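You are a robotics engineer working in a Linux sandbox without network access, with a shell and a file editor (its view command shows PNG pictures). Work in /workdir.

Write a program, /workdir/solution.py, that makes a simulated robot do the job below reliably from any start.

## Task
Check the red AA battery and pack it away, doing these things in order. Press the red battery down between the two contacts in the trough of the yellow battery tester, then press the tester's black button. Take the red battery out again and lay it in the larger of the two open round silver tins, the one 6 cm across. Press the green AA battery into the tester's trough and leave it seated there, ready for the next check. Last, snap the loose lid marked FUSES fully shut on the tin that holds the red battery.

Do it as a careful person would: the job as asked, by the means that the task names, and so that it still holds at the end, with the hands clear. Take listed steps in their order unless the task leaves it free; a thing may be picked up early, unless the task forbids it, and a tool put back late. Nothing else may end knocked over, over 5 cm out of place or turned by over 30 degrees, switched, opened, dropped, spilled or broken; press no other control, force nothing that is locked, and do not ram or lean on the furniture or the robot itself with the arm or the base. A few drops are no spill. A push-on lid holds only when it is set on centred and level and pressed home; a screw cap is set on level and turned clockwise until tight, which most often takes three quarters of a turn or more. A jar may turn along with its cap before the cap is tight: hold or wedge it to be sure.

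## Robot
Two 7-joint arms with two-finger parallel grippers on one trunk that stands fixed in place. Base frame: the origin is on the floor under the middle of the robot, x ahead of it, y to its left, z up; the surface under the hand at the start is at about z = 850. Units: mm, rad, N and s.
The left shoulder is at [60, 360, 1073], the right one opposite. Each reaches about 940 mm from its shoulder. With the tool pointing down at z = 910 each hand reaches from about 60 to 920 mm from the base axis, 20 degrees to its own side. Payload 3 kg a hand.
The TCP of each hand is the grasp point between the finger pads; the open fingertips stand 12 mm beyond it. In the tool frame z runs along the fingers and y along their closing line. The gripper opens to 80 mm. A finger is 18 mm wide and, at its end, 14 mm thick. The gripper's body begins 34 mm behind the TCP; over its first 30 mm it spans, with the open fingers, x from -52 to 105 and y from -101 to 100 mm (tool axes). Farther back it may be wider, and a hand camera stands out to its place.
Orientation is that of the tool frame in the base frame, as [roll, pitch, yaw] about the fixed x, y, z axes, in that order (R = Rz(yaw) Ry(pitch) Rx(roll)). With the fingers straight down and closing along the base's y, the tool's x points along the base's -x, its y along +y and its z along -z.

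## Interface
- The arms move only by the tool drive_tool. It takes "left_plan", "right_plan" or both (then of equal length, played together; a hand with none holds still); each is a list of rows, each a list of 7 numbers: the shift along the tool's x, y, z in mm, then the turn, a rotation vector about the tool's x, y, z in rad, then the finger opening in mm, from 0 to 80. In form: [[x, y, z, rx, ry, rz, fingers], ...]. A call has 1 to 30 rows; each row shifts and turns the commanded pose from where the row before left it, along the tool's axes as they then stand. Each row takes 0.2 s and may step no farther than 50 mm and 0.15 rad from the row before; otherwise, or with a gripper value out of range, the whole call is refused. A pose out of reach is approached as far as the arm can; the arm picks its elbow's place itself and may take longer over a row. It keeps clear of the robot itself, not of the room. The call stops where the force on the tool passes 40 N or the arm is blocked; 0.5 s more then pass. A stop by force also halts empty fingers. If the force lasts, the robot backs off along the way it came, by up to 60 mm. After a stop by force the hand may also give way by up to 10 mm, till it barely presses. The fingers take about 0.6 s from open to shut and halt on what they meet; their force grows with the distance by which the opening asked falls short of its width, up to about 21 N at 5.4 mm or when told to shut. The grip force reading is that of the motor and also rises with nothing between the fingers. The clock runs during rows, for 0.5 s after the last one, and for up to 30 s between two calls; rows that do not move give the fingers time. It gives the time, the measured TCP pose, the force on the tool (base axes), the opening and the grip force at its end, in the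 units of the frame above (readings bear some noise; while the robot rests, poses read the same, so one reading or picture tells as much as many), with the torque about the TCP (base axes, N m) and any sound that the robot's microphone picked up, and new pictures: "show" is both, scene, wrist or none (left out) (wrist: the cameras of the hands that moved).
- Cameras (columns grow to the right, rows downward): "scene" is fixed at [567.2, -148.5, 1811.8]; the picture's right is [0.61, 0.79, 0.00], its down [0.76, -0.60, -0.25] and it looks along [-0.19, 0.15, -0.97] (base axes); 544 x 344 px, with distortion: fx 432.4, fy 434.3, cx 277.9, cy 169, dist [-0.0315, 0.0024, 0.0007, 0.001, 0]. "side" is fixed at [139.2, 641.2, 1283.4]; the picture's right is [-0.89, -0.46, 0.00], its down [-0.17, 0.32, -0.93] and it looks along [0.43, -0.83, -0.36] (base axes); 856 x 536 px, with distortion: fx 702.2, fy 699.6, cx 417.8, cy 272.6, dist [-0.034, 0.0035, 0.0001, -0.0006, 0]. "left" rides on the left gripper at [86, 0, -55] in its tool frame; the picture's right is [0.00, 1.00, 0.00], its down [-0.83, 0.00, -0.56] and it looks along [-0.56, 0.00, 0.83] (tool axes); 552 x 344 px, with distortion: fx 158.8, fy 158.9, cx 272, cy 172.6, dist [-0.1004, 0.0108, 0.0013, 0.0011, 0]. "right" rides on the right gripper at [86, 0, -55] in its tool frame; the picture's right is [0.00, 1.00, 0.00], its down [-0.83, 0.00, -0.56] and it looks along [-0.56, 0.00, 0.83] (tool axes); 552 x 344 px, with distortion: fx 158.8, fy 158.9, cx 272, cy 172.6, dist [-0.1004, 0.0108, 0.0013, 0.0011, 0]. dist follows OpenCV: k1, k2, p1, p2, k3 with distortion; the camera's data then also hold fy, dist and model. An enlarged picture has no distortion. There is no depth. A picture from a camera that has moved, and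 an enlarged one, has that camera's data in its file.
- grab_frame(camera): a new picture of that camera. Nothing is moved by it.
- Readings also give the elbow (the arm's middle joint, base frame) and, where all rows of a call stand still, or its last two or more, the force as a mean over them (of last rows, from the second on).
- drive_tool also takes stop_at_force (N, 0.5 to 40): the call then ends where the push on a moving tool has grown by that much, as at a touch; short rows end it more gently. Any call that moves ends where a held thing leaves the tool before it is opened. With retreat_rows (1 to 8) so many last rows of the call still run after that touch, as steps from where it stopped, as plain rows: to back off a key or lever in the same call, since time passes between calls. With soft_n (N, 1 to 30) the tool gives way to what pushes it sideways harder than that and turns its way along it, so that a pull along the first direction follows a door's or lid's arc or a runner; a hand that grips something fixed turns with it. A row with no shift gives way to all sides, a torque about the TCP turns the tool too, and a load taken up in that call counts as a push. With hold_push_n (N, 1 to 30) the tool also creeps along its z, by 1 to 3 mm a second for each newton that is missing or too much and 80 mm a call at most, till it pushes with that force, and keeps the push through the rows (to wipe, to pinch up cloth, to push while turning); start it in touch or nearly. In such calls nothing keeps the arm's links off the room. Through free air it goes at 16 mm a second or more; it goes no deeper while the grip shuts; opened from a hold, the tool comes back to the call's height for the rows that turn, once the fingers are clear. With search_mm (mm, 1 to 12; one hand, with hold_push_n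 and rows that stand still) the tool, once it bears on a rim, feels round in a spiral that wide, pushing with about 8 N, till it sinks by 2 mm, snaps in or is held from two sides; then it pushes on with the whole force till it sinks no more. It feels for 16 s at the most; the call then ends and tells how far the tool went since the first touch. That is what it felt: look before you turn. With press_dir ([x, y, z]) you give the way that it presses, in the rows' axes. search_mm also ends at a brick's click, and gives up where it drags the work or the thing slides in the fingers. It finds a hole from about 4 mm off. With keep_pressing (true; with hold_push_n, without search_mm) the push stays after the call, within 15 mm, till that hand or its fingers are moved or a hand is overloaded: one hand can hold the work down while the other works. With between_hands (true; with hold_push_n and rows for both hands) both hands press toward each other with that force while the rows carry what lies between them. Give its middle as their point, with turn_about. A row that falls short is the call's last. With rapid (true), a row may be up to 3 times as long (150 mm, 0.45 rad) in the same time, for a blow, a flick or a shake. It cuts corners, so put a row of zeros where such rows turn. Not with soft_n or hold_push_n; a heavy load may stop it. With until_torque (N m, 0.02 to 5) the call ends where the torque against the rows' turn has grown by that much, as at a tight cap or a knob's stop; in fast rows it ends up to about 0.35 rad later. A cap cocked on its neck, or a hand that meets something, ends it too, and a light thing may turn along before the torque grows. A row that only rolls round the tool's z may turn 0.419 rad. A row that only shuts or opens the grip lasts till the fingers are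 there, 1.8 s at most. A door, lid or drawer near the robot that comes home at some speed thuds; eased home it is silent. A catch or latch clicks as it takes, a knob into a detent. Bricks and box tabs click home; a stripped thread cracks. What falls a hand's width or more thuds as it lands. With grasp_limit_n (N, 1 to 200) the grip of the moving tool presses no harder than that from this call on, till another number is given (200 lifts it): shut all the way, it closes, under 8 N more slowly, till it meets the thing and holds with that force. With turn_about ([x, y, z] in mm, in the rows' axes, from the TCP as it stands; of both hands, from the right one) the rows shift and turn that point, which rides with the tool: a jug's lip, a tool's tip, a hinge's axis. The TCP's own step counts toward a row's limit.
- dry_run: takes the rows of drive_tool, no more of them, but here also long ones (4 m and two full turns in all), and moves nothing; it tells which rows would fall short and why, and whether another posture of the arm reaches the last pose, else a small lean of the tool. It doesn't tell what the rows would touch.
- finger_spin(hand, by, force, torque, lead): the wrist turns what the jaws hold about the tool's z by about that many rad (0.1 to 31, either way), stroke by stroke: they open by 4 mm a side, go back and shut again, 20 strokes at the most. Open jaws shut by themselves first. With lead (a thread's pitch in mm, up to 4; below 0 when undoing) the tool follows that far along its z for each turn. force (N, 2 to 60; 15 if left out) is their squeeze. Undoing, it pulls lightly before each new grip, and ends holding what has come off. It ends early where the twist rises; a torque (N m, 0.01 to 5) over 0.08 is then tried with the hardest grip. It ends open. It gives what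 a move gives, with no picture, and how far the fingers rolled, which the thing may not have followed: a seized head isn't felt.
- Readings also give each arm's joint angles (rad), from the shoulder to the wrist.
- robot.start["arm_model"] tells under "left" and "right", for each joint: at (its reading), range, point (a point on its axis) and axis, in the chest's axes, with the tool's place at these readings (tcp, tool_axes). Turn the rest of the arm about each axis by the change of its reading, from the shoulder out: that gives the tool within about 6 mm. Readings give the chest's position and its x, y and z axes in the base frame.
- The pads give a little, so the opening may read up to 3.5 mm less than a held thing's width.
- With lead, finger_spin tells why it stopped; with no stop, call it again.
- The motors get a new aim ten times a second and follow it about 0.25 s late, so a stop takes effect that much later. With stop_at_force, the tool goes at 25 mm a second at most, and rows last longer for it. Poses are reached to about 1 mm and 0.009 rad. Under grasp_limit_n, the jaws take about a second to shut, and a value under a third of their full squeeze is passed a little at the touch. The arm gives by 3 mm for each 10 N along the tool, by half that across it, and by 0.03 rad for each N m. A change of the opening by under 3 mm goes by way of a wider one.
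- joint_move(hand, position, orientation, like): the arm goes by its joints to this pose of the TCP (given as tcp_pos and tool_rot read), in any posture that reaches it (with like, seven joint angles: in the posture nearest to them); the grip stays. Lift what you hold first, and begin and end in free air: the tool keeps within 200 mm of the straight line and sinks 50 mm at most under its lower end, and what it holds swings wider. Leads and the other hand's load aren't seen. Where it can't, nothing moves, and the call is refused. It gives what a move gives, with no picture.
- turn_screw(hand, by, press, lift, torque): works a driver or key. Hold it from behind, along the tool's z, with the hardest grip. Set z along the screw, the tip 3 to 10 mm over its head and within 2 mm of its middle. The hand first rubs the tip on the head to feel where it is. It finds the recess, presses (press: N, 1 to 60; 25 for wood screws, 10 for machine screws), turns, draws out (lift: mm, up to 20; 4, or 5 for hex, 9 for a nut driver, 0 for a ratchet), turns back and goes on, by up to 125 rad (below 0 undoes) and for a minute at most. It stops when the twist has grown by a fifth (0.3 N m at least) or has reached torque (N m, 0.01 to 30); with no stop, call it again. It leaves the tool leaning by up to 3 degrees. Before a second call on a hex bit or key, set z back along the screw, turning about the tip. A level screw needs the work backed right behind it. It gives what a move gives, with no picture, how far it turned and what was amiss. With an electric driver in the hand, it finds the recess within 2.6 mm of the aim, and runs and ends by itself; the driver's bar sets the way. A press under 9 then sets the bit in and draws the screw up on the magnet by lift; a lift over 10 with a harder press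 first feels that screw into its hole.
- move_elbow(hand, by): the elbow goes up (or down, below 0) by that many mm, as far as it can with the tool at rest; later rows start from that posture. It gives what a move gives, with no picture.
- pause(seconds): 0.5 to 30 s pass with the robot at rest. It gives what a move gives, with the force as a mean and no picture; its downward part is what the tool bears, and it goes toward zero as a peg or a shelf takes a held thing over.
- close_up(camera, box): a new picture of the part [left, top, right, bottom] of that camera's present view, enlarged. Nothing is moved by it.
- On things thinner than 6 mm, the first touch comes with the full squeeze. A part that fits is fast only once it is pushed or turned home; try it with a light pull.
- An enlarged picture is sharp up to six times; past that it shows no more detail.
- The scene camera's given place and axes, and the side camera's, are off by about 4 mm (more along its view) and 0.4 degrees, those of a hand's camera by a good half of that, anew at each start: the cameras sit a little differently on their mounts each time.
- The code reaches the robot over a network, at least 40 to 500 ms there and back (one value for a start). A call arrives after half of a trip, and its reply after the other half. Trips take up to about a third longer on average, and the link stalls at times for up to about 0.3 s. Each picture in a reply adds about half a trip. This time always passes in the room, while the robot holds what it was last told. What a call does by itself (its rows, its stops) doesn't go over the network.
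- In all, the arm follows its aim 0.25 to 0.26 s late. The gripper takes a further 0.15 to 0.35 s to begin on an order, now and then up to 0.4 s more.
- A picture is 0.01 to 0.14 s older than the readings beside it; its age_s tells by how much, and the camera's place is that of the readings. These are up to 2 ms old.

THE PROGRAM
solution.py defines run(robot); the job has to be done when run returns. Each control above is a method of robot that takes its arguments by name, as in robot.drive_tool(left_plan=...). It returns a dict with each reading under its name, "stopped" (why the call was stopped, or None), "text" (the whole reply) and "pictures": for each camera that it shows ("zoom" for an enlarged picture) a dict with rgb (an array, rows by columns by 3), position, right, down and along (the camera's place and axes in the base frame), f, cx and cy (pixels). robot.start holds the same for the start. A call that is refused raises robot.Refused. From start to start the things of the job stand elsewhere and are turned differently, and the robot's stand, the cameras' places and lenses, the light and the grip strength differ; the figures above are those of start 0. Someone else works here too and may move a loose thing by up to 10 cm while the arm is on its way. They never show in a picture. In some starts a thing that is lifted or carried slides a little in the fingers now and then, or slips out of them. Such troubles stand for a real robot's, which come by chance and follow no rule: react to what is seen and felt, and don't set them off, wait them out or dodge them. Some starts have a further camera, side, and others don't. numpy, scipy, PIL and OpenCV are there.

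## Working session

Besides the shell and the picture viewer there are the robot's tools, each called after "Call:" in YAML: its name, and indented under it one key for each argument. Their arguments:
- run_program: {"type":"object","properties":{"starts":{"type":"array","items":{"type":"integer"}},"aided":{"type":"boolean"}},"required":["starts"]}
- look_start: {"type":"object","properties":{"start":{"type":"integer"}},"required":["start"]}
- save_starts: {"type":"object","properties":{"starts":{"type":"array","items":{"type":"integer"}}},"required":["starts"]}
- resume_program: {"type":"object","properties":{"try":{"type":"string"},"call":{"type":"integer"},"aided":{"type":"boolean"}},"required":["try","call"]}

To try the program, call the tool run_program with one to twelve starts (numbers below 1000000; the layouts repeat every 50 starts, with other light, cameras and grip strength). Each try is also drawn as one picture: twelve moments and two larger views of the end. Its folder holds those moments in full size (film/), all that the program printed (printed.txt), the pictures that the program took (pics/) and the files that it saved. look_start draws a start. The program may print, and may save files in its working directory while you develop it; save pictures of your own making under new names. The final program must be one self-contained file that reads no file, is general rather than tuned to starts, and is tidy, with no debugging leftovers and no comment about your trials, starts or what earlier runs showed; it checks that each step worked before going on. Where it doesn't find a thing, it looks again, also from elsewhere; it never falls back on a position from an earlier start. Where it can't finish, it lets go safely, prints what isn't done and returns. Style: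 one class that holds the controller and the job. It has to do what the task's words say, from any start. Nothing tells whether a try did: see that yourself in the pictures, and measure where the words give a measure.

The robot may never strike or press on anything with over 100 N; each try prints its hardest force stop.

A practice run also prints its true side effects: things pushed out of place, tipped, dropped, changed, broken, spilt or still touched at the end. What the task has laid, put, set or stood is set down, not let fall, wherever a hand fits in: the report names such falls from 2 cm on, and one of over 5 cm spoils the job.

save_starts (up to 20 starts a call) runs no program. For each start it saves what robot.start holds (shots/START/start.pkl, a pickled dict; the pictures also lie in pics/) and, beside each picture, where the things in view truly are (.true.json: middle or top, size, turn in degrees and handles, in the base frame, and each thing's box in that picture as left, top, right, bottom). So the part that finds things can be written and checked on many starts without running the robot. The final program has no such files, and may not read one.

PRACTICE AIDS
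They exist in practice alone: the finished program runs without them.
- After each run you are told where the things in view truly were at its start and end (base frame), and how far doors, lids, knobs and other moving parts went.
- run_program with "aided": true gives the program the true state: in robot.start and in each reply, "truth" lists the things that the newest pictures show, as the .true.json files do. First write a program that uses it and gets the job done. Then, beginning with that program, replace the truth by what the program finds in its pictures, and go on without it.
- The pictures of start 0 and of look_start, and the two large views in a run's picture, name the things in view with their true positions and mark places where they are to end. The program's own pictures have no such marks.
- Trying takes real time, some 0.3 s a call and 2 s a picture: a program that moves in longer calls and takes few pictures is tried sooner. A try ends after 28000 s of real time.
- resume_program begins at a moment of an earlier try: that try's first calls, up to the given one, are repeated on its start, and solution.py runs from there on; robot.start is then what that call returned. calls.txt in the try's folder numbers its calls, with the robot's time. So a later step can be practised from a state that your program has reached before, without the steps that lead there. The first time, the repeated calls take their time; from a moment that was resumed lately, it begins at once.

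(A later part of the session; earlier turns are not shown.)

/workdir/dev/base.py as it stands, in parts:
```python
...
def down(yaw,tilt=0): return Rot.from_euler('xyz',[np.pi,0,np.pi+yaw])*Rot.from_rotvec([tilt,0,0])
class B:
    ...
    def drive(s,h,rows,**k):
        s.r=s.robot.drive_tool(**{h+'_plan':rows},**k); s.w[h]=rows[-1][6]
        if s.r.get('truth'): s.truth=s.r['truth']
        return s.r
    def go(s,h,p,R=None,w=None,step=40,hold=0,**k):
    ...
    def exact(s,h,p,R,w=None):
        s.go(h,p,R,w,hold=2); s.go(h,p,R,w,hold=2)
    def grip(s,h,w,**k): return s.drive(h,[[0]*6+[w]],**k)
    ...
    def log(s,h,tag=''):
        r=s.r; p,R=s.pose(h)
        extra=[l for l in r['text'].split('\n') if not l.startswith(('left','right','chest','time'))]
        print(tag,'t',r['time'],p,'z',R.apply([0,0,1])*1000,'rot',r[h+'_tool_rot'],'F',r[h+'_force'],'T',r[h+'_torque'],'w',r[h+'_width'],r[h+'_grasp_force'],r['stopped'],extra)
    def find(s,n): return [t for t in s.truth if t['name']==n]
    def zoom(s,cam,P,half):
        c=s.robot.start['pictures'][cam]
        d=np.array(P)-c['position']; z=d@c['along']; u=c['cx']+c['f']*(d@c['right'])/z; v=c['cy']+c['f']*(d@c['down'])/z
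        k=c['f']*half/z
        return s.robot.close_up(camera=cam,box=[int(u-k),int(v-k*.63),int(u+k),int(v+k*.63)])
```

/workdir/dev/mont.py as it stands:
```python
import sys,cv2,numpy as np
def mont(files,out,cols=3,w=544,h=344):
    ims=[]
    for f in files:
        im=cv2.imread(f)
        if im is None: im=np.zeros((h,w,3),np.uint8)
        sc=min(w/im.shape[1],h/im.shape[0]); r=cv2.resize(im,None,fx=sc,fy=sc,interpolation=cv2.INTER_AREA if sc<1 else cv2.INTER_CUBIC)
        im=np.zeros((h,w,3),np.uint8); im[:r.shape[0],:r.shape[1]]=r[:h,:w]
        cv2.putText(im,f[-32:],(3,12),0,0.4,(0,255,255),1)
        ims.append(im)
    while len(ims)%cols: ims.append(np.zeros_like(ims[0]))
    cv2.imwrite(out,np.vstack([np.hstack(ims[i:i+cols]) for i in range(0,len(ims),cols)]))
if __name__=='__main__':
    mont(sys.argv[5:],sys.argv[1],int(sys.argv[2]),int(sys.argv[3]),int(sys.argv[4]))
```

View /workdir/dev/m1.png

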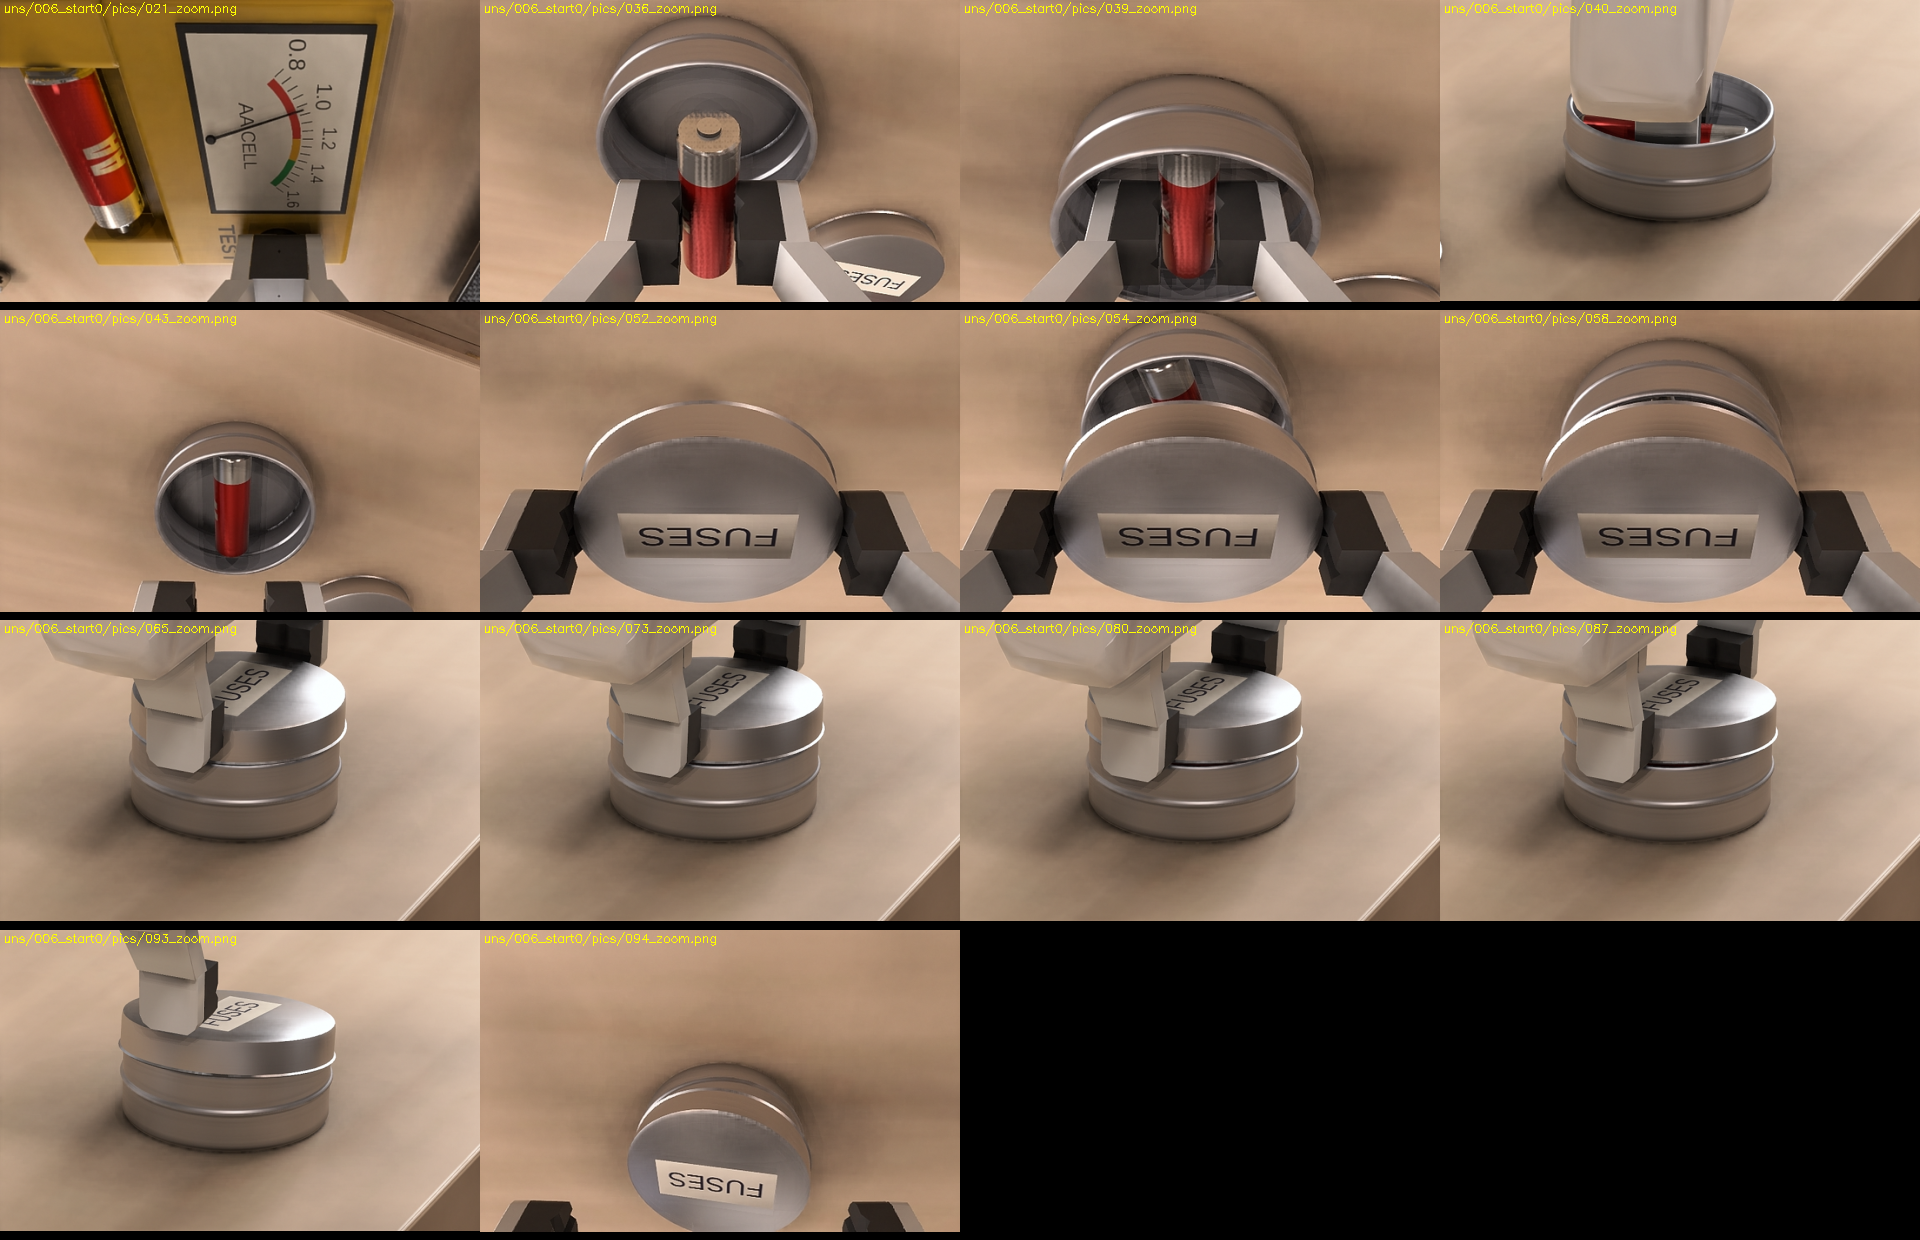

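```bash
cd /workdir; sed -n 40,52p runs/006_start0/calls.txt; cat dev/base.py > solution.py; cat >> solution.py <<'E'
def tins(b): return [(t['centre'],t['tilt'],t['foot_top_z']) for t in b.truth if 'fuse' in t['name']]
def path(b,h,poses,w,**k):
    p0,R0=b.pose(h); rows=[]
    for p,R in poses:
        rows.append(list(map(float,R0.inv().apply(p-p0)))+list(map(float,(R0.inv()*R).as_rotvec()))+[w]); p0,R0=p,R
    return b.drive(h,rows,**k)
def run(robot):
    b=B(robot); h='right'; b.w[h]=0
    b.drive(h,[[0]*7],show='wrist'); b.log(h); print(tins(b))
    tin=np.array(b.find('fuse tin')[0]['centre']); tin[2]=874
    tin=tin+[1.5,-2,0]
    R=down(0); e=np.array([-1.,0,0])   # low side
    ax=np.cross([0,0,1],e)
    def pose(off,phi,lowdepth):
        Q=Rot.from_rotvec(ax*phi)
        low=tin+e*(30.5+off)+[0,0,-lowdepth]
        return low+Q.apply(-e*30.5+[0,0,15.0]), Q*R
    phi=np.radians(10)
    b.go(h,*pose(6,phi,-12),hold=2); b.log(h,'a')
    b.go(h,*pose(6,phi,3.2),step=2,stop_at_force=2,show='wrist'); b.log(h,'down'); print(tins(b)); b.zoom('side',tin,70)
    b.go(h,*pose(-4,phi,3.2),step=2,stop_at_force=4,show='wrist'); b.log(h,'slide'); print(tins(b)); b.zoom('side',tin,70)
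    path(b,h,[pose(-4-4*s,phi*(1-s),3.2+1*s) for s in np.linspace(0,1,11)[1:]],0,stop_at_force=5,show='wrist'); b.log(h,'level'); print(tins(b)); b.zoom('side',tin,70)
    for i in range(14):
        b.drive(h,[[0,0,1,0,0,0,0],[0]*7,[0]*7],show='wrist' if i%5==4 else 'none'); b.log(h,'push')
        if i%5==4: print(tins(b)); b.zoom('side',tin,70)
    p=b.pose(h)[0]
    b.grip(h,80); b.go(h,p+[0,0,50],R,show='wrist'); print(tins(b)); b.zoom('side',tin,70); robot.close_up(camera='right',box=[200,100,350,230])
    b.go(h,[p[0],p[1],897],R,0)
    b.go(h,[p[0],p[1],880],R,step=2,stop_at_force=3); b.log(h,'top')
    for i in range(11):
        b.drive(h,[[0,0,1,0,0,0,0],[0]*7,[0]*7]); b.log(h,'push')
    b.go(h,p+[0,0,50],R,show='wrist'); print(tins(b)); b.zoom('side',tin,70); robot.close_up(camera='right',box=[200,100,350,230])
E
```

```text
40 71.0 s drive_tool
41 71.4 s close_up
42 73.7 s drive_tool
43 74.1 s close_up
44 75.6 s drive_tool
45 77.0 s drive_tool
46 77.3 s close_up
47 79.0 s drive_tool
48 80.4 s drive_tool
49 81.7 s drive_tool
50 83.9 s drive_tool
51 85.2 s drive_tool
52 85.7 s close_up
```

Call:
resume_program:
  try: "006_start0"
  call: 43
  aided: true

```text
start 0: the program crashed; ended at 80 s after 3 calls; force stops 0; side effects: fuse tin/cap is still touched; picture: runs/007_start0/film.png
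truly, at the start (base frame, mm): aa battery middle [571.0, 222.0, 857.0], turned -86.0 degrees; cell tester trough top [611.0, 120.0, 862.0], turned -90.0 degrees; cell tester test button middle [665.0, 89.0, 876.0], slid to -0.0 (shut 0.0, open 5.0); fuse tin middle [524.0, -252.0, 862.0], turned 6.0 degrees; aa battery middle [511.0, 54.0, 857.0], turned 115.0 degrees; cell tester spring contact middle [611.0, 150.0, 869.0], slid to -0.0 (shut 0.0, open 1.0); cell tester middle [644.0, 120.0, 862.0], turned -90.0 degrees; cell tester plunger contact middle [611.0, 88.0, 869.0], slid to 0.0 (shut 0.0, open 7.0); fuse tin lid middle [590.0, -160.0, 856.0], turned -90.0 degrees; kitchen scale tare button middle [764.0, 45.0, 869.0], slid to -0.0 (shut 0.0, open 2.0); pick-up magnet middle [740.0, -30.0, 872.0], turned -90.0 degrees; kitchen scale middle [850.0, 100.0, 859.0], turned -90.0 degrees; aa battery middle [737.0, 400.0, 857.0], turned -82.0 degrees; silver disc tin middle [837.0, -378.0, 871.0], turned -90.0 degrees; steel parts dish middle [925.0, 285.0, 871.0], turned -90.0 degrees; glass bowl middle [799.0, -584.0, 890.0], turned -90.0 degrees
truly, at the end (base frame, mm): aa battery middle [526.0, -252.0, 861.0], turned 17.0 degrees; cell tester trough top [608.0, 120.0, 862.0], turned -90.0 degrees; cell tester test button middle [662.0, 88.0, 876.0], slid to -0.0 (shut 0.0, open 5.0); fuse tin middle [525.0, -251.0, 862.0], turned 7.0 degrees; aa battery middle [511.0, 54.0, 857.0], turned 115.0 degrees; fuse tin lid middle [520.0, -253.0, 882.0], turned -90.0 degrees; cell tester spring contact middle [609.0, 149.0, 869.0], slid to -0.0 (shut 0.0, open 1.0); cell tester middle [641.0, 119.0, 862.0], turned -90.0 degrees; cell tester plunger contact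 middle [608.0, 88.0, 869.0], slid to 0.0 (shut 0.0, open 7.0); aa battery middle [737.0, 400.0, 857.0], turned -82.0 degrees; pick-up magnet middle [740.0, -30.0, 872.0], turned -90.0 degrees; silver disc tin middle [837.0, -378.0, 871.0], turned -90.0 degrees; kitchen scale tare button middle [764.0, 45.0, 869.0], slid to -0.0 (shut 0.0, open 2.0); screw tin lid middle [880.0, 425.0, 867.0], turned -90.0 degrees; screw tin middle [880.0, 425.0, 861.0], turned -90.0 degrees; kitchen scale middle [850.0, 100.0, 859.0], turned -90.0 degrees
truly, parts that move: cell tester test button slides from 0 (shut) to 5 (open) mm: -0 at the start, -0 to 5 on the way, -0 at the end; cell tester spring contact slides from 0 (shut) to 1 (open) mm: -0 at the start, -0 to 0.2 on the way, -0 at the end; cell tester plunger contact slides from 0 (shut) to 7 (open) mm: 0 at the start, 0 to 5.2 on the way, 0 at the end; kitchen scale tare button slides from 0 (shut) to 2 (open) mm: -0 at the start, -0 to -0 on the way, -0 at the end
 t 75.2 [ 526.  -250.   906.4] z [    1.01    -1.59 -1000.  ] rot [-3.14, 0.001, -3.138] F [0.2, 0.3, 0.2] T [0.02, 0.01, -0.04] w 62.5 21.3 None []
[([525.0, -251.0, 862.0], 0, [850.0, 874.0]), ([527.0, -250.0, 897.0], 0, [891.0, 903.0])]
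a t 77.0 [ 517.8 -253.2  906.7] z [ 175.08   -2.57 -984.55] rot [-3.14, 0.176, 3.136] F [-0.6, -0.5, -0.4] T [0.04, 0.01, -0.03] w 62.5 21.1 None []
down t 79.5 [ 518.1 -253.   891.2] z [ 179.03    3.7  -983.84] rot [3.138, 0.18, -3.141] F [-0.1, -0.3, 0.4] T [0.04, -0.02, 0.01] w 62.5 20.8 None []
[([525.0, -251.0, 862.0], 0, [850.0, 874.0]), ([520.0, -253.0, 882.0], 10, [871.0, 894.0])]
Traceback (most recent call last):
  File "solution.py", line 57, in run
    b.go(h,*pose(6,phi,3.2),step=2,stop_at_force=2,show='wrist'); b.log(h,'down'); print(tins(b)); b.zoom('side',tin,70)
                                                                                                   ~~~~~~^^^^^^^^^^^^^^^
  File "solution.py", line 34, in zoom
    c=s.robot.start['pictures'][cam]
      ~~~~~~~~~~~~~~~~~~~~~~~~~^^^^^
KeyError: 'side'
```

```bash
cd /workdir; cat > dev/show.sh <<'E'
d=$(ls -d runs/* | tail -1); echo $d; sed -e 's/stopped in row \([0-9]*\).*/STOP\1/' -e 's/rot \[[^]]*\]//' $d/printed.txt | cut -c1-200; python3 dev/mont.py dev/m1.png 4 480 310 $(ls $d/pics/*zoom.png)
E
bash dev/show.sh
```

```text
runs/007_start0
 t 75.2 [ 526.  -250.   906.4] z [    1.01    -1.59 -1000.  ]  F [0.2, 0.3, 0.2] T [0.02, 0.01, -0.04] w 62.5 21.3 None []
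[([525.0, -251.0, 862.0], 0, [850.0, 874.0]), ([527.0, -250.0, 897.0], 0, [891.0, 903.0])]
a t 77.0 [ 517.8 -253.2  906.7] z [ 175.08   -2.57 -984.55]  F [-0.6, -0.5, -0.4] T [0.04, 0.01, -0.03] w 62.5 21.1 None []
down t 79.5 [ 518.1 -253.   891.2] z [ 179.03    3.7  -983.84]  F [-0.1, -0.3, 0.4] T [0.04, -0.02, 0.01] w 62.5 20.8 None []
[([525.0, -251.0, 862.0], 0, [850.0, 874.0]), ([520.0, -253.0, 882.0], 10, [871.0, 894.0])]
Traceback (most recent call last):
  File "solution.py", line 57, in run
    b.go(h,*pose(6,phi,3.2),step=2,stop_at_force=2,show='wrist'); b.log(h,'down'); print(tins(b)); b.zoom('side',tin,70)
                                                                                                   ~~~~~~^^^^^^^^^^^^^^^
  File "solution.py", line 34, in zoom
    c=s.robot.start['pictures'][cam]
      ~~~~~~~~~~~~~~~~~~~~~~~~~^^^^^
KeyError: 'side'
```

View /workdir/dev/m1.png

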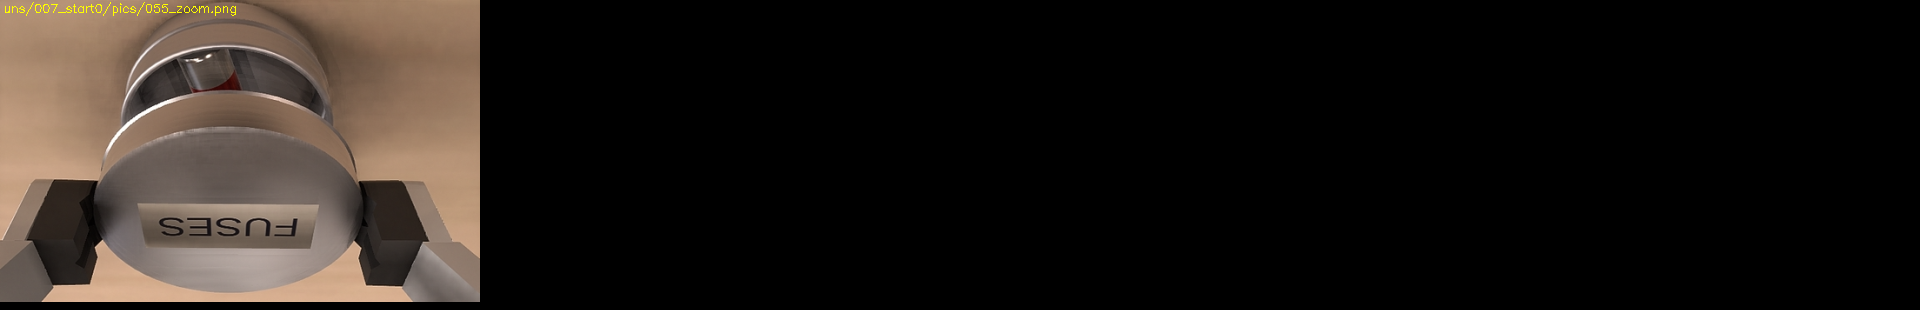

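```bash
cd /workdir; for f in dev/base.py solution.py; do python3 - $f <<'E'
import sys
s=open(sys.argv[1]).read()
s=s.replace("c=s.robot.start['pictures'][cam]","if not hasattr(s,'sc'): s.sc=s.robot.grab_frame(camera=cam)['pictures'][cam]\n        c=s.sc")
open(sys.argv[1],'w').write(s)
E
done
```

```text
(no output)
```

Call:
resume_program:
  try: "006_start0"
  call: 43
  aided: true

```text
start 0: the program ran to its end; ended at 133 s after 45 calls; force stops 0; side effects: none; picture: runs/008_start0/film.png
truly, at the start (base frame, mm): aa battery middle [571.0, 222.0, 857.0], turned -86.0 degrees; cell tester trough top [611.0, 120.0, 862.0], turned -90.0 degrees; cell tester test button middle [665.0, 89.0, 876.0], slid to -0.0 (shut 0.0, open 5.0); fuse tin middle [524.0, -252.0, 862.0], turned 6.0 degrees; aa battery middle [511.0, 54.0, 857.0], turned 115.0 degrees; cell tester spring contact middle [611.0, 150.0, 869.0], slid to -0.0 (shut 0.0, open 1.0); cell tester middle [644.0, 120.0, 862.0], turned -90.0 degrees; cell tester plunger contact middle [611.0, 88.0, 869.0], slid to 0.0 (shut 0.0, open 7.0); fuse tin lid middle [590.0, -160.0, 856.0], turned -90.0 degrees; kitchen scale tare button middle [764.0, 45.0, 869.0], slid to -0.0 (shut 0.0, open 2.0); pick-up magnet middle [740.0, -30.0, 872.0], turned -90.0 degrees; kitchen scale middle [850.0, 100.0, 859.0], turned -90.0 degrees; aa battery middle [737.0, 400.0, 857.0], turned -82.0 degrees; silver disc tin middle [837.0, -378.0, 871.0], turned -90.0 degrees; steel parts dish middle [925.0, 285.0, 871.0], turned -90.0 degrees; glass bowl middle [799.0, -584.0, 890.0], turned -90.0 degrees
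truly, at the end (base frame, mm): cell tester trough top [608.0, 120.0, 862.0], turned -90.0 degrees; cell tester test button middle [662.0, 88.0, 876.0], slid to -0.0 (shut 0.0, open 5.0); fuse tin middle [535.0, -252.0, 862.0], turned 3.0 degrees; aa battery middle [511.0, 54.0, 857.0], turned 115.0 degrees; fuse tin lid middle [535.0, -252.0, 871.0], turned -90.0 degrees; cell tester spring contact middle [609.0, 149.0, 869.0], slid to -0.0 (shut 0.0, open 1.0); cell tester middle [641.0, 119.0, 862.0], turned -90.0 degrees; cell tester plunger contact middle [608.0, 88.0, 869.0], slid to 0.0 (shut 0.0, open 7.0); aa battery middle [737.0, 400.0, 857.0], turned -82.0 degrees; pick-up magnet middle [740.0, -30.0, 872.0], turned -90.0 degrees; silver disc tin middle [837.0, -378.0, 871.0], turned -90.0 degrees; kitchen scale tare button middle [764.0, 45.0, 869.0], slid to -0.0 (shut 0.0, open 2.0); screw tin lid middle [880.0, 425.0, 867.0], turned -90.0 degrees; screw tin middle [880.0, 425.0, 861.0], turned -90.0 degrees; kitchen scale middle [850.0, 100.0, 859.0], turned -90.0 degrees; steel parts dish middle [925.0, 285.0, 871.0], turned -90.0 degrees
truly, parts that move: cell tester test button slides from 0 (shut) to 5 (open) mm: -0 at the start, -0 to -0 on the way, -0 at the end; cell tester spring contact slides from 0 (shut) to 1 (open) mm: -0 at the start, -0 to -0 on the way, -0 at the end; cell tester plunger contact slides from 0 (shut) to 7 (open) mm: 0 at the start, 0 to 0 on the way, 0 at the end; kitchen scale tare button slides from 0 (shut) to 2 (open) mm: -0 at the start, -0 to -0 on the way, -0 at the end
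w 62.4 20.7 None []
push t 107.5 [ 535.5 -251.8  876.1] z [   5.      0.44 -999.99] rot [-3.142, 0.005, -3.136] F [-0.7, -0.6, 11.9] T [-0.03, -0.01, -0.03] w 62.4 21.2 None []
[([536.0, -252.0, 862.0], 0, [850.0, 874.0]), ([536.0, -252.0, 871.0], 0, [865.0, 876.0])]
top t 115.3 [ 536.5 -251.6  888.7] z [    0.       0.59 -1000.  ] rot [3.141, 0.0, 3.138] F [1.2, -0.3, 0.1] T [-0.01, 0.01, 0.0] w 0.0 16.1 stopped in row 6 (right hand): the force on the tool changed by as much as was asked; the commanded pose now lies on the row's line, as far along as the tool got ["stopped in row 6 (right hand): the force on the tool changed by as much as was asked; the commanded pose now lies on the row's line, as far along as the tool got"]
push t 116.7 [ 536.2 -252.   888.6] z [    0.       0.59 -1000.  ] rot [3.141, 0.0, 3.138] F [-0.3, 0.4, 2.5] T [-0.03, -0.02, -0.04] w 0.0 16.6 None []
push t 118.1 [ 536.4 -252.   888.5] z [    0.       0.59 -1000.  ] rot [3.141, 0.0, 3.138] F [-1.0, 0.8, 4.9] T [0.03, 0.0, -0.03] w 0.0 16.8 None []
push t 119.4 [ 536.7 -252.   888.4] z [    0.       0.59 -1000.  ] rot [3.141, 0.0, 3.138] F [-1.7, 0.4, 6.4] T [-0.01, 0.05, 0.01] w 0.0 16.6 None []
push t 120.8 [ 537.2 -251.9  888.4] z [    2.       0.59 -1000.  ] rot [3.141, 0.002, 3.138] F [-1.8, -0.4, 9.4] T [-0.04, 0.05, 0.0] w 0.0 16.9 None []
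push t 122.2 [ 537.3 -251.9  888.3] z [   4.     -0.61 -999.99] rot [-3.141, 0.004, 3.138] F [-0.2, 0.2, 10.6] T [0.01, -0.01, 0.0] w 0.0 16.6 None []
push t 123.6 [ 537.3 -251.8  888.3] z [   5.     -0.61 -999.99] rot [-3.141, 0.005, 3.138] F [-0.5, -0.6, 12.7] T [-0.01, 0.07, -0.01] w 0.0 16.9 None []
push t 125.0 [ 537.5 -251.7  888.2] z [   5.     -0.61 -999.99] rot [-3.141, 0.005, 3.138] F [-1.4, -0.3, 16.1] T [0.01, 0.04, -0.02] w 0.0 16.6 None []
push t 126.3 [ 537.8 -251.4  888. ] z [   5.     -0.61 -999.99] rot [-3.141, 0.005, 3.138] F [-1.2, -0.6, 18.1] T [0.02, 0.05, 0.02] w 0.0 15.9 None []
push t 127.7 [ 538.2 -251.3  887.9] z [   5.     -0.61 -999.99] rot [-3.141, 0.005, 3.138] F [-2.0, -0.5, 18.6] T [0.0, 0.05, 0.02] w 0.0 16.6 None []
push t 129.1 [ 538.3 -251.3  888.2] z [   7.     -0.43 -999.98] rot [3.142, 0.007, 3.138] F [-0.4, 1.5, 18.1] T [-0.01, 0.06, 0.01] w 0.0 16.8 None []
push t 130.5 [ 538.6 -251.4  888.1] z [   7.     -0.43 -999.98] rot [3.142, 0.007, 3.138] F [-2.2, -0.2, 22.9] T [-0.02, 0.05, -0.02] w 0.0 16.5 None []
[([535.0, -252.0, 862.0], 0, [850.0, 874.0]), ([535.0, -252.0, 871.0], 0, [865.0, 876.0])]
```

```bash
cd /workdir; bash dev/show.sh
```

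```text
runs/008_start0
 t 75.2 [ 526.4 -249.9  906.5] z [    2.01    -1.59 -1000.  ]  F [-0.2, 0.1, -0.6] T [0.01, 0.01, 0.01] w 62.4 21.0 None []
[([525.0, -251.0, 862.0], 0, [850.0, 874.0]), ([527.0, -250.0, 897.0], 0, [891.0, 903.0])]
a t 77.0 [ 517.6 -253.   906.9] z [ 174.09   -2.91 -984.73]  F [-0.3, -0.1, 0.4] T [-0.03, -0.02, -0.01] w 62.4 20.9 None []
down t 79.5 [ 518.  -252.9  890.5] z [ 175.1     3.31 -984.55]  F [0.4, 0.8, 0.1] T [0.03, 0.02, 0.02] w 62.4 20.9 None []
[([525.0, -251.0, 862.0], 0, [850.0, 874.0]), ([520.0, -253.0, 881.0], 10, [870.0, 893.0])]
slide t 83.1 [ 526.8 -254.   890.6] z [ 175.1     3.31 -984.55]  F [-0.1, -0.5, 0.5] T [-0.01, 0.0, 0.01] w 62.4 20.9 None []
[([531.0, -253.0, 862.0], 0, [850.0, 874.0]), ([529.0, -254.0, 881.0], 10, [870.0, 893.0])]
level t 86.4 [ 533.7 -252.7  884.4] z [   -2.     -0.6 -1000. ]  F [-0.3, -0.2, -0.4] T [-0.04, 0.0, 0.02] w 62.4 20.3 None []
[([534.0, -252.0, 862.0], 0, [850.0, 874.0]), ([534.0, -253.0, 875.0], 0, [869.0, 881.0])]
push t 88.4 [ 534.  -252.4  883.2] z [   -1.99    -1.6  -1000.  ]  F [0.2, 0.0, 1.0] T [-0.01, 0.02, 0.01] w 62.4 21.2 None []
push t 89.8 [ 534.  -252.4  882.2] z [   -1.99    -1.6  -1000.  ]  F [-0.2, -0.9, -0.2] T [0.02, 0.03, 0.01] w 62.4 21.2 None []
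push t 91.2 [ 533.9 -252.4  881.4] z [   -1.99    -1.6  -1000.  ]  F [-0.1, 0.5, 0.5] T [-0.01, 0.03, -0.01] w 62.4 21.1 None []
push t 92.5 [ 534.  -252.3  880.4] z [   -1.99    -1.6  -1000.  ]  F [-0.5, -0.2, -1.2] T [0.01, -0.01, 0.02] w 62.4 21.2 None []
push t 93.9 [ 534.1 -252.3  880. ] z [   -1.99    -1.6  -1000.  ]  F [0.0, 0.1, 2.1] T [-0.02, -0.05, -0.01] w 62.4 21.0 None []
[([534.0, -252.0, 862.0], 0, [850.0, 874.0]), ([534.0, -252.0, 871.0], 0, [865.0, 876.0])]
push t 95.9 [ 534.  -252.3  879.9] z [   -1.99    -1.6  -1000.  ]  F [0.1, -0.4, 2.6] T [0.01, 0.05, -0.04] w 62.4 20.8 None []
push t 97.3 [ 534.4 -252.5  879.7] z [    0.01    -1.59 -1000.  ]  F [-0.8, -0.5, 4.5] T [-0.01, 0.03, -0.03] w 62.4 20.9 None []
push t 98.6 [ 534.6 -252.5  879.6] z [    2.     -0.4 -1000. ]  F [-0.1, 0.9, 7.5] T [-0.02, 0.02, 0.01] w 62.4 21.3 None []
push t 100.0 [ 535.  -252.5  879.3] z [    2.     -0.4 -1000. ]  F [-0.8, 1.8, 9.0] T [-0.02, -0.01, 0.01] w 62.4 21.1 None []
push t 101.4 [ 535.3 -252.7  879. ] z [   4.     -0.38 -999.99]  F [-1.4, 1.2, 9.8] T [-0.01, 0.0, 0.0] w 62.4 20.7 None []
[([535.0, -253.0, 862.0], 0, [850.0, 874.0]), ([536.0, -253.0, 870.0], 0, [865.0, 876.0])]
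push t 103.3 [ 535.6 -252.4  878. ] z [   4.01   -1.57 -999.99]  F [-0.8, -1.2, 10.1] T [0.0, 0.0, 0.0] w 62.4 20.9 None []
push t 104.7 [ 535.5 -252.2  877.8] z [   4.     -0.38 -999.99]  F [-1.1, 0.0, 10.7] T [-0.02, -0.03, -0.01] w 62.4 21.1 None []
push t 106.1 [ 535.4 -251.9  876.7] z [   5.      0.44 -999.99]  F [-1.1, 0.3, 10.9] T [-0.01, 0.0, -0.01] w 62.4 20.7 None []
push t 107.5 [ 535.5 -251.8  876.1] z [   5.      0.44 -999.99]  F [-0.7, -0.6, 11.9] T [-0.03, -0.01, -0.03] w 62.4 21.2 None []
[([536.0, -252.0, 862.0], 0, [850.0, 874.0]), ([536.0, -252.0, 871.0], 0, [865.0, 876.0])]
top t 115.3 [ 536.5 -251.6  888.7] z [    0.       0.59 -1000.  ]  F [1.2, -0.3, 0.1] T [-0.01, 0.01, 0.0] w 0.0 16.1 STOP6
push t 116.7 [ 536.2 -252.   888.6] z [    0.       0.59 -1000.  ]  F [-0.3, 0.4, 2.5] T [-0.03, -0.02, -0.04] w 0.0 16.6 None []
push t 118.1 [ 536.4 -252.   888.5] z [    0.       0.59 -1000.  ]  F [-1.0, 0.8, 4.9] T [0.03, 0.0, -0.03] w 0.0 16.8 None []
push t 119.4 [ 536.7 -252.   888.4] z [    0.       0.59 -1000.  ]  F [-1.7, 0.4, 6.4] T [-0.01, 0.05, 0.01] w 0.0 16.6 None []
push t 120.8 [ 537.2 -251.9  888.4] z [    2.       0.59 -1000.  ]  F [-1.8, -0.4, 9.4] T [-0.04, 0.05, 0.0] w 0.0 16.9 None []
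push t 122.2 [ 537.3 -251.9  888.3] z [   4.     -0.61 -999.99]  F [-0.2, 0.2, 10.6] T [0.01, -0.01, 0.0] w 0.0 16.6 None []
push t 123.6 [ 537.3 -251.8  888.3] z [   5.     -0.61 -999.99]  F [-0.5, -0.6, 12.7] T [-0.01, 0.07, -0.01] w 0.0 16.9 None []
push t 125.0 [ 537.5 -251.7  888.2] z [   5.     -0.61 -999.99]  F [-1.4, -0.3, 16.1] T [0.01, 0.04, -0.02] w 0.0 16.6 None []
push t 126.3 [ 537.8 -251.4  888. ] z [   5.     -0.61 -999.99]  F [-1.2, -0.6, 18.1] T [0.02, 0.05, 0.02] w 0.0 15.9 None []
push t 127.7 [ 538.2 -251.3  887.9] z [   5.     -0.61 -999.99]  F [-2.0, -0.5, 18.6] T [0.0, 0.05, 0.02] w 0.0 16.6 None []
push t 129.1 [ 538.3 -251.3  888.2] z [   7.     -0.43 -999.98]  F [-0.4, 1.5, 18.1] T [-0.01, 0.06, 0.01] w 0.0 16.8 None []
push t 130.5 [ 538.6 -251.4  888.1] z [   7.     -0.43 -999.98]  F [-2.2, -0.2, 22.9] T [-0.02, 0.05, -0.02] w 0.0 16.5 None []
[([535.0, -252.0, 862.0], 0, [850.0, 874.0]), ([535.0, -252.0, 871.0], 0, [865.0, 876.0])]
```

View /workdir/dev/m1.png

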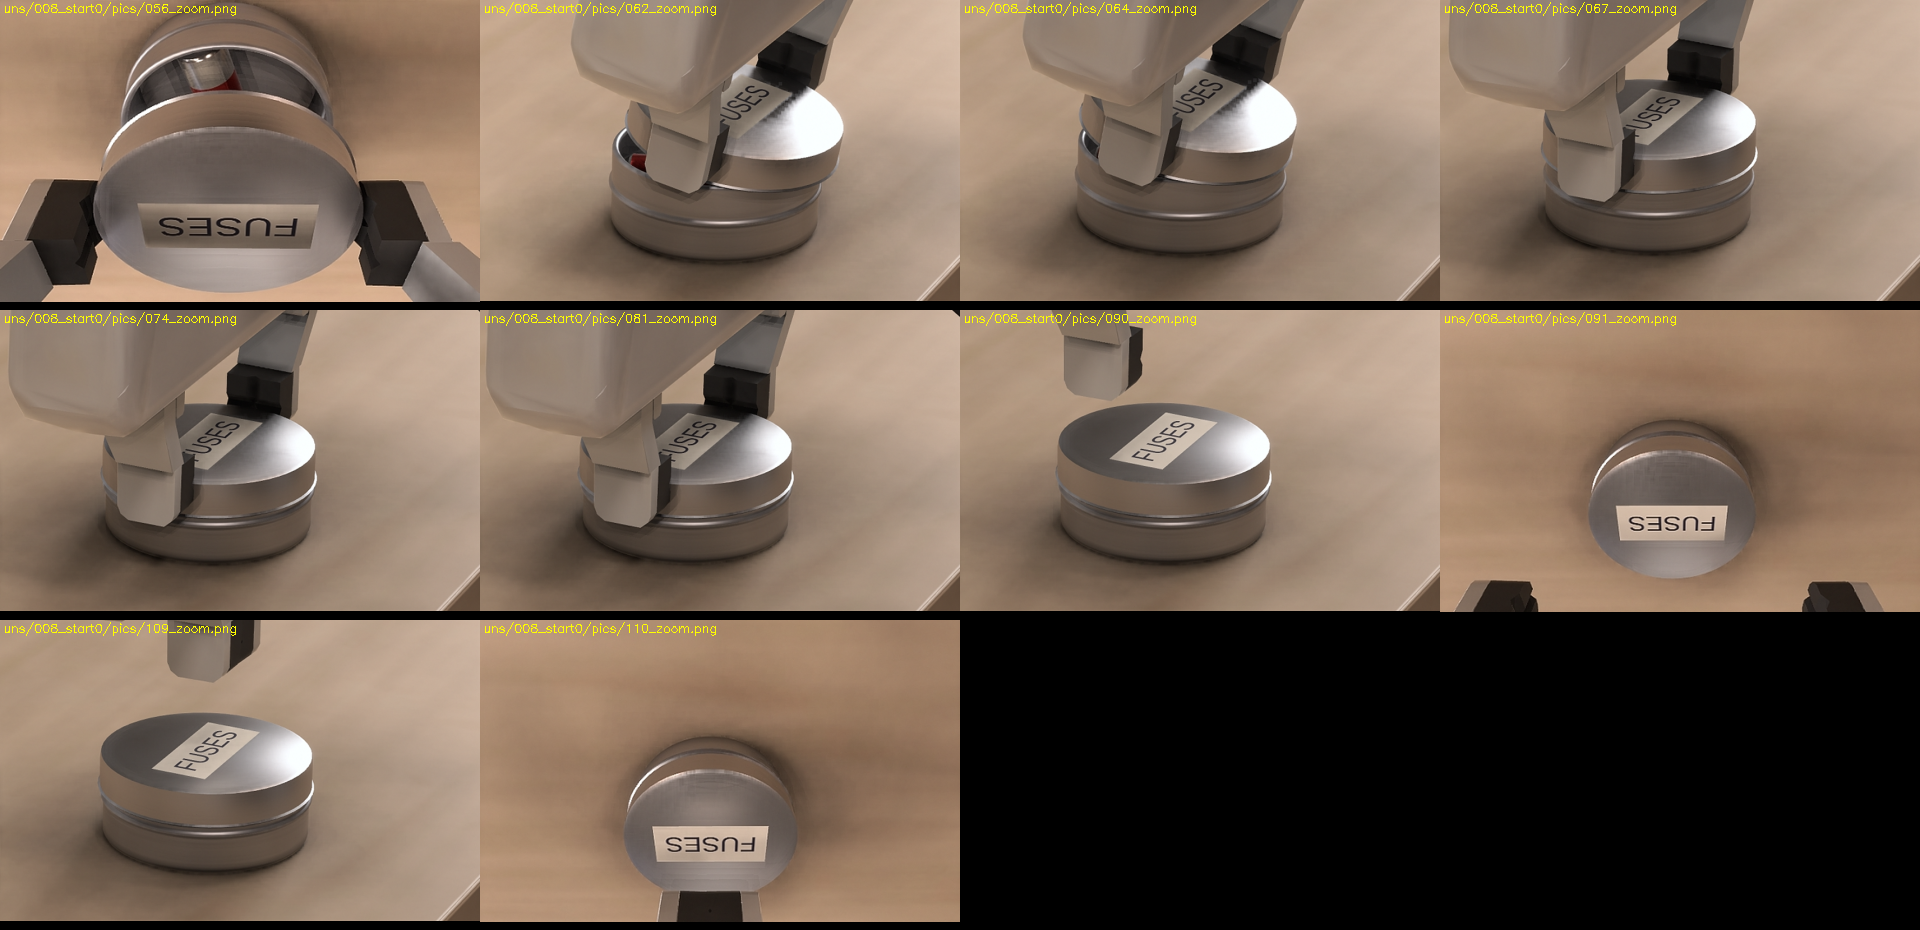

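```bash
cd /workdir; tail -8 runs/008_start0/calls.txt; cat dev/base.py > solution.py; cat >> solution.py <<'E'
def tins(b): return [(t['centre'],t['tilt'],t['foot_top_z']) for t in b.truth if 'fuse' in t['name']]
def run(robot):
    b=B(robot); h='right'; b.w[h]=0
    b.drive(h,[[0]*7],show='wrist'); b.log(h); print(tins(b))
    tin=np.array(b.find('fuse tin')[0]['centre']); R=down(0)
    b.zoom('side',tin,45)
    b.exact(h,[tin[0]-1,tin[1],895],R,0)
    b.go(h,[tin[0]-1,tin[1],880],R,step=2,stop_at_force=3); b.log(h,'top')
    for i in range(11):
        b.drive(h,[[0,0,2,0,0,0,0],[0]*7,[0]*7]); b.log(h,'push')
        if b.r['stopped']: break
    b.go(h,[tin[0],tin[1],895],R)
    b.go(h,[tin[0]-1,tin[1],880],R,step=2,stop_at_force=3); b.log(h,'top')
    b.go(h,tin+[0,0,70],R,show='wrist'); print(tins(b)); b.zoom('side',tin,45); robot.close_up(camera='right',box=[200,100,350,230])
E
```

```text
81 125.0 s drive_tool
82 126.3 s drive_tool
83 127.7 s drive_tool
84 129.1 s drive_tool
85 130.5 s drive_tool
86 131.6 s drive_tool
87 132.1 s close_up
88 132.5 s close_up
```

Call:
resume_program:
  try: "008_start0"
  call: 86
  aided: true

```text
start 0: the program ran to its end; ended at 157 s after 21 calls; force stops 1, the hardest at 41 N; side effects: none; picture: runs/009_start0/film.png
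truly, at the start (base frame, mm): aa battery middle [571.0, 222.0, 857.0], turned -86.0 degrees; cell tester trough top [611.0, 120.0, 862.0], turned -90.0 degrees; cell tester test button middle [665.0, 89.0, 876.0], slid to -0.0 (shut 0.0, open 5.0); fuse tin middle [524.0, -252.0, 862.0], turned 6.0 degrees; aa battery middle [511.0, 54.0, 857.0], turned 115.0 degrees; cell tester spring contact middle [611.0, 150.0, 869.0], slid to -0.0 (shut 0.0, open 1.0); cell tester middle [644.0, 120.0, 862.0], turned -90.0 degrees; cell tester plunger contact middle [611.0, 88.0, 869.0], slid to 0.0 (shut 0.0, open 7.0); fuse tin lid middle [590.0, -160.0, 856.0], turned -90.0 degrees; kitchen scale tare button middle [764.0, 45.0, 869.0], slid to -0.0 (shut 0.0, open 2.0); pick-up magnet middle [740.0, -30.0, 872.0], turned -90.0 degrees; kitchen scale middle [850.0, 100.0, 859.0], turned -90.0 degrees; aa battery middle [737.0, 400.0, 857.0], turned -82.0 degrees; silver disc tin middle [837.0, -378.0, 871.0], turned -90.0 degrees; steel parts dish middle [925.0, 285.0, 871.0], turned -90.0 degrees; glass bowl middle [799.0, -584.0, 890.0], turned -90.0 degrees
truly, at the end (base frame, mm): cell tester trough top [608.0, 120.0, 862.0], turned -90.0 degrees; cell tester test button middle [662.0, 88.0, 876.0], slid to -0.0 (shut 0.0, open 5.0); fuse tin middle [537.0, -251.0, 862.0], turned 3.0 degrees; aa battery middle [511.0, 54.0, 857.0], turned 115.0 degrees; fuse tin lid middle [538.0, -251.0, 871.0], turned -90.0 degrees; cell tester spring contact middle [609.0, 149.0, 869.0], slid to -0.0 (shut 0.0, open 1.0); cell tester middle [641.0, 119.0, 862.0], turned -90.0 degrees; cell tester plunger contact middle [608.0, 88.0, 869.0], slid to 0.0 (shut 0.0, open 7.0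); aa battery middle [737.0, 400.0, 857.0], turned -82.0 degrees; pick-up magnet middle [740.0, -30.0, 872.0], turned -90.0 degrees; silver disc tin middle [837.0, -378.0, 871.0], turned -90.0 degrees; kitchen scale tare button middle [764.0, 45.0, 869.0], slid to -0.0 (shut 0.0, open 2.0); screw tin lid middle [880.0, 425.0, 867.0], turned -90.0 degrees; screw tin middle [880.0, 425.0, 861.0], turned -90.0 degrees; kitchen scale middle [850.0, 100.0, 859.0], turned -90.0 degrees; steel parts dish middle [925.0, 285.0, 871.0], turned -90.0 degrees
truly, parts that move: cell tester test button slides from 0 (shut) to 5 (open) mm: -0 at the start, -0 to -0 on the way, -0 at the end; cell tester spring contact slides from 0 (shut) to 1 (open) mm: -0 at the start, -0 to -0 on the way, -0 at the end; cell tester plunger contact slides from 0 (shut) to 7 (open) mm: 0 at the start, 0 to 0 on the way, 0 at the end; kitchen scale tare button slides from 0 (shut) to 2 (open) mm: -0 at the start, -0 to -0 on the way, -0 at the end
row's line, as far along as the tool got"]
push t 139.8 [ 533.8 -252.2  888.7] z [   7.01    1.57 -999.97] rot [3.14, 0.007, 3.138] F [-0.2, 1.1, 3.8] T [-0.03, 0.03, 0.02] w 0.0 15.8 None []
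push t 141.1 [ 534.1 -252.3  888.5] z [   7.01    1.57 -999.97] rot [3.14, 0.007, 3.138] F [-1.2, 1.0, 8.8] T [0.0, 0.06, -0.02] w 0.0 16.4 None []
push t 142.5 [ 534.5 -252.2  888.1] z [   9.01    1.56 -999.96] rot [3.14, 0.009, 3.138] F [-1.8, 1.2, 13.4] T [-0.01, 0.07, 0.0] w 0.0 16.6 None []
push t 143.9 [ 534.7 -252.1  888. ] z [  10.     -0.44 -999.95] rot [3.142, 0.01, 3.138] F [-0.5, -0.2, 14.9] T [-0.01, 0.09, 0.0] w 0.0 16.9 None []
push t 145.3 [ 535.  -252.1  888.3] z [  10.     -0.44 -999.95] rot [3.142, 0.01, 3.138] F [-2.0, -0.9, 18.4] T [0.01, 0.11, 0.01] w 0.0 17.0 None []
push t 146.7 [ 535.7 -251.7  887.9] z [  12.     -0.45 -999.93] rot [3.142, 0.012, 3.138] F [-2.4, -0.9, 24.6] T [-0.04, 0.14, -0.04] w 0.0 16.4 None []
push t 148.1 [ 536.2 -251.6  887.9] z [  14.01    1.54 -999.9 ] rot [3.14, 0.014, 3.138] F [-3.1, -0.2, 27.4] T [0.01, 0.14, 0.03] w 0.0 16.6 None []
push t 149.4 [ 536.8 -251.3  887.9] z [  16.      1.54 -999.87] rot [3.14, 0.016, 3.138] F [-2.4, -1.0, 32.4] T [-0.05, 0.11, 0.01] w 0.0 16.2 None []
push t 150.8 [ 537.2 -251.2  887.9] z [  17.      1.53 -999.85] rot [3.14, 0.017, 3.138] F [-3.1, -0.5, 34.2] T [0.0, 0.18, -0.02] w 0.0 16.6 None []
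push t 152.0 [ 538.7 -251.8  888.7] z [  17.      1.53 -999.85] rot [3.14, 0.017, 3.138] F [0.0, -1.9, 6.9] T [-0.08, 0.09, 0.0] w 7.6 0.5 stopped in row 2 (right hand): the force on the tool passed its limit at 41 N (the readings are from after the stop); the commanded pose is now the measured one ['stops so far: 1, the hardest at 41 N', 'stopped in row 2 (right hand): the force on the tool passed its limit at 41 N (the readings are from after the stop); the commanded pose is now the measured one']
top t 154.7 [ 534.  -252.2  888.6] z [  -2.03    5.58 -999.98] rot [3.136, -0.002, -3.137] F [0.0, -0.2, -0.5] T [0.0, -0.01, -0.02] w 0.1 0.0 stopped in row 5 (right hand): the force on the tool changed by as much as was asked; the commanded pose now lies on the row's line, as far along as the tool got ['stops so far: 1, the hardest at 41 N', "stopped in row 5 (right hand): the force on the tool changed by as much as was asked; the commanded pose now lies on the row's line, as far along as the tool got"]
[([537.0, -251.0, 862.0], 0, [850.0, 874.0]), ([538.0, -251.0, 871.0], 0, [865.0, 876.0])]
```

```bash
cd /workdir; bash dev/show.sh; d=$(ls -d runs/* | tail -1); python3 dev/mont.py dev/m1.png 3 650 410 $(ls $d/pics/*zoom.png)
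```

```text
runs/009_start0
 t 132.8 [ 533.8 -252.1  916. ] z [  -7.01   -1.57 -999.97]  F [0.2, 0.3, 0.3] T [0.02, 0.01, -0.04] w 0.0 16.8 None []
[([535.0, -252.0, 862.0], 0, [850.0, 874.0]), ([535.0, -252.0, 871.0], 0, [865.0, 876.0])]
top t 138.4 [ 533.9 -252.   888.8] z [   5.      0.57 -999.99]  F [-0.4, 0.1, 0.9] T [-0.01, 0.06, -0.01] w 0.0 16.1 STOP5
push t 139.8 [ 533.8 -252.2  888.7] z [   7.01    1.57 -999.97]  F [-0.2, 1.1, 3.8] T [-0.03, 0.03, 0.02] w 0.0 15.8 None []
push t 141.1 [ 534.1 -252.3  888.5] z [   7.01    1.57 -999.97]  F [-1.2, 1.0, 8.8] T [0.0, 0.06, -0.02] w 0.0 16.4 None []
push t 142.5 [ 534.5 -252.2  888.1] z [   9.01    1.56 -999.96]  F [-1.8, 1.2, 13.4] T [-0.01, 0.07, 0.0] w 0.0 16.6 None []
push t 143.9 [ 534.7 -252.1  888. ] z [  10.     -0.44 -999.95]  F [-0.5, -0.2, 14.9] T [-0.01, 0.09, 0.0] w 0.0 16.9 None []
push t 145.3 [ 535.  -252.1  888.3] z [  10.     -0.44 -999.95]  F [-2.0, -0.9, 18.4] T [0.01, 0.11, 0.01] w 0.0 17.0 None []
push t 146.7 [ 535.7 -251.7  887.9] z [  12.     -0.45 -999.93]  F [-2.4, -0.9, 24.6] T [-0.04, 0.14, -0.04] w 0.0 16.4 None []
push t 148.1 [ 536.2 -251.6  887.9] z [  14.01    1.54 -999.9 ]  F [-3.1, -0.2, 27.4] T [0.01, 0.14, 0.03] w 0.0 16.6 None []
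push t 149.4 [ 536.8 -251.3  887.9] z [  16.      1.54 -999.87]  F [-2.4, -1.0, 32.4] T [-0.05, 0.11, 0.01] w 0.0 16.2 None []
push t 150.8 [ 537.2 -251.2  887.9] z [  17.      1.53 -999.85]  F [-3.1, -0.5, 34.2] T [0.0, 0.18, -0.02] w 0.0 16.6 None []
push t 152.0 [ 538.7 -251.8  888.7] z [  17.      1.53 -999.85]  F [0.0, -1.9, 6.9] T [-0.08, 0.09, 0.0] w 7.6 0.5 STOP2
top t 154.7 [ 534.  -252.2  888.6] z [  -2.03    5.58 -999.98]  F [0.0, -0.2, -0.5] T [0.0, -0.01, -0.02] w 0.1 0.0 STOP5
[([537.0, -251.0, 862.0], 0, [850.0, 874.0]), ([538.0, -251.0, 871.0], 0, [865.0, 876.0])]
```

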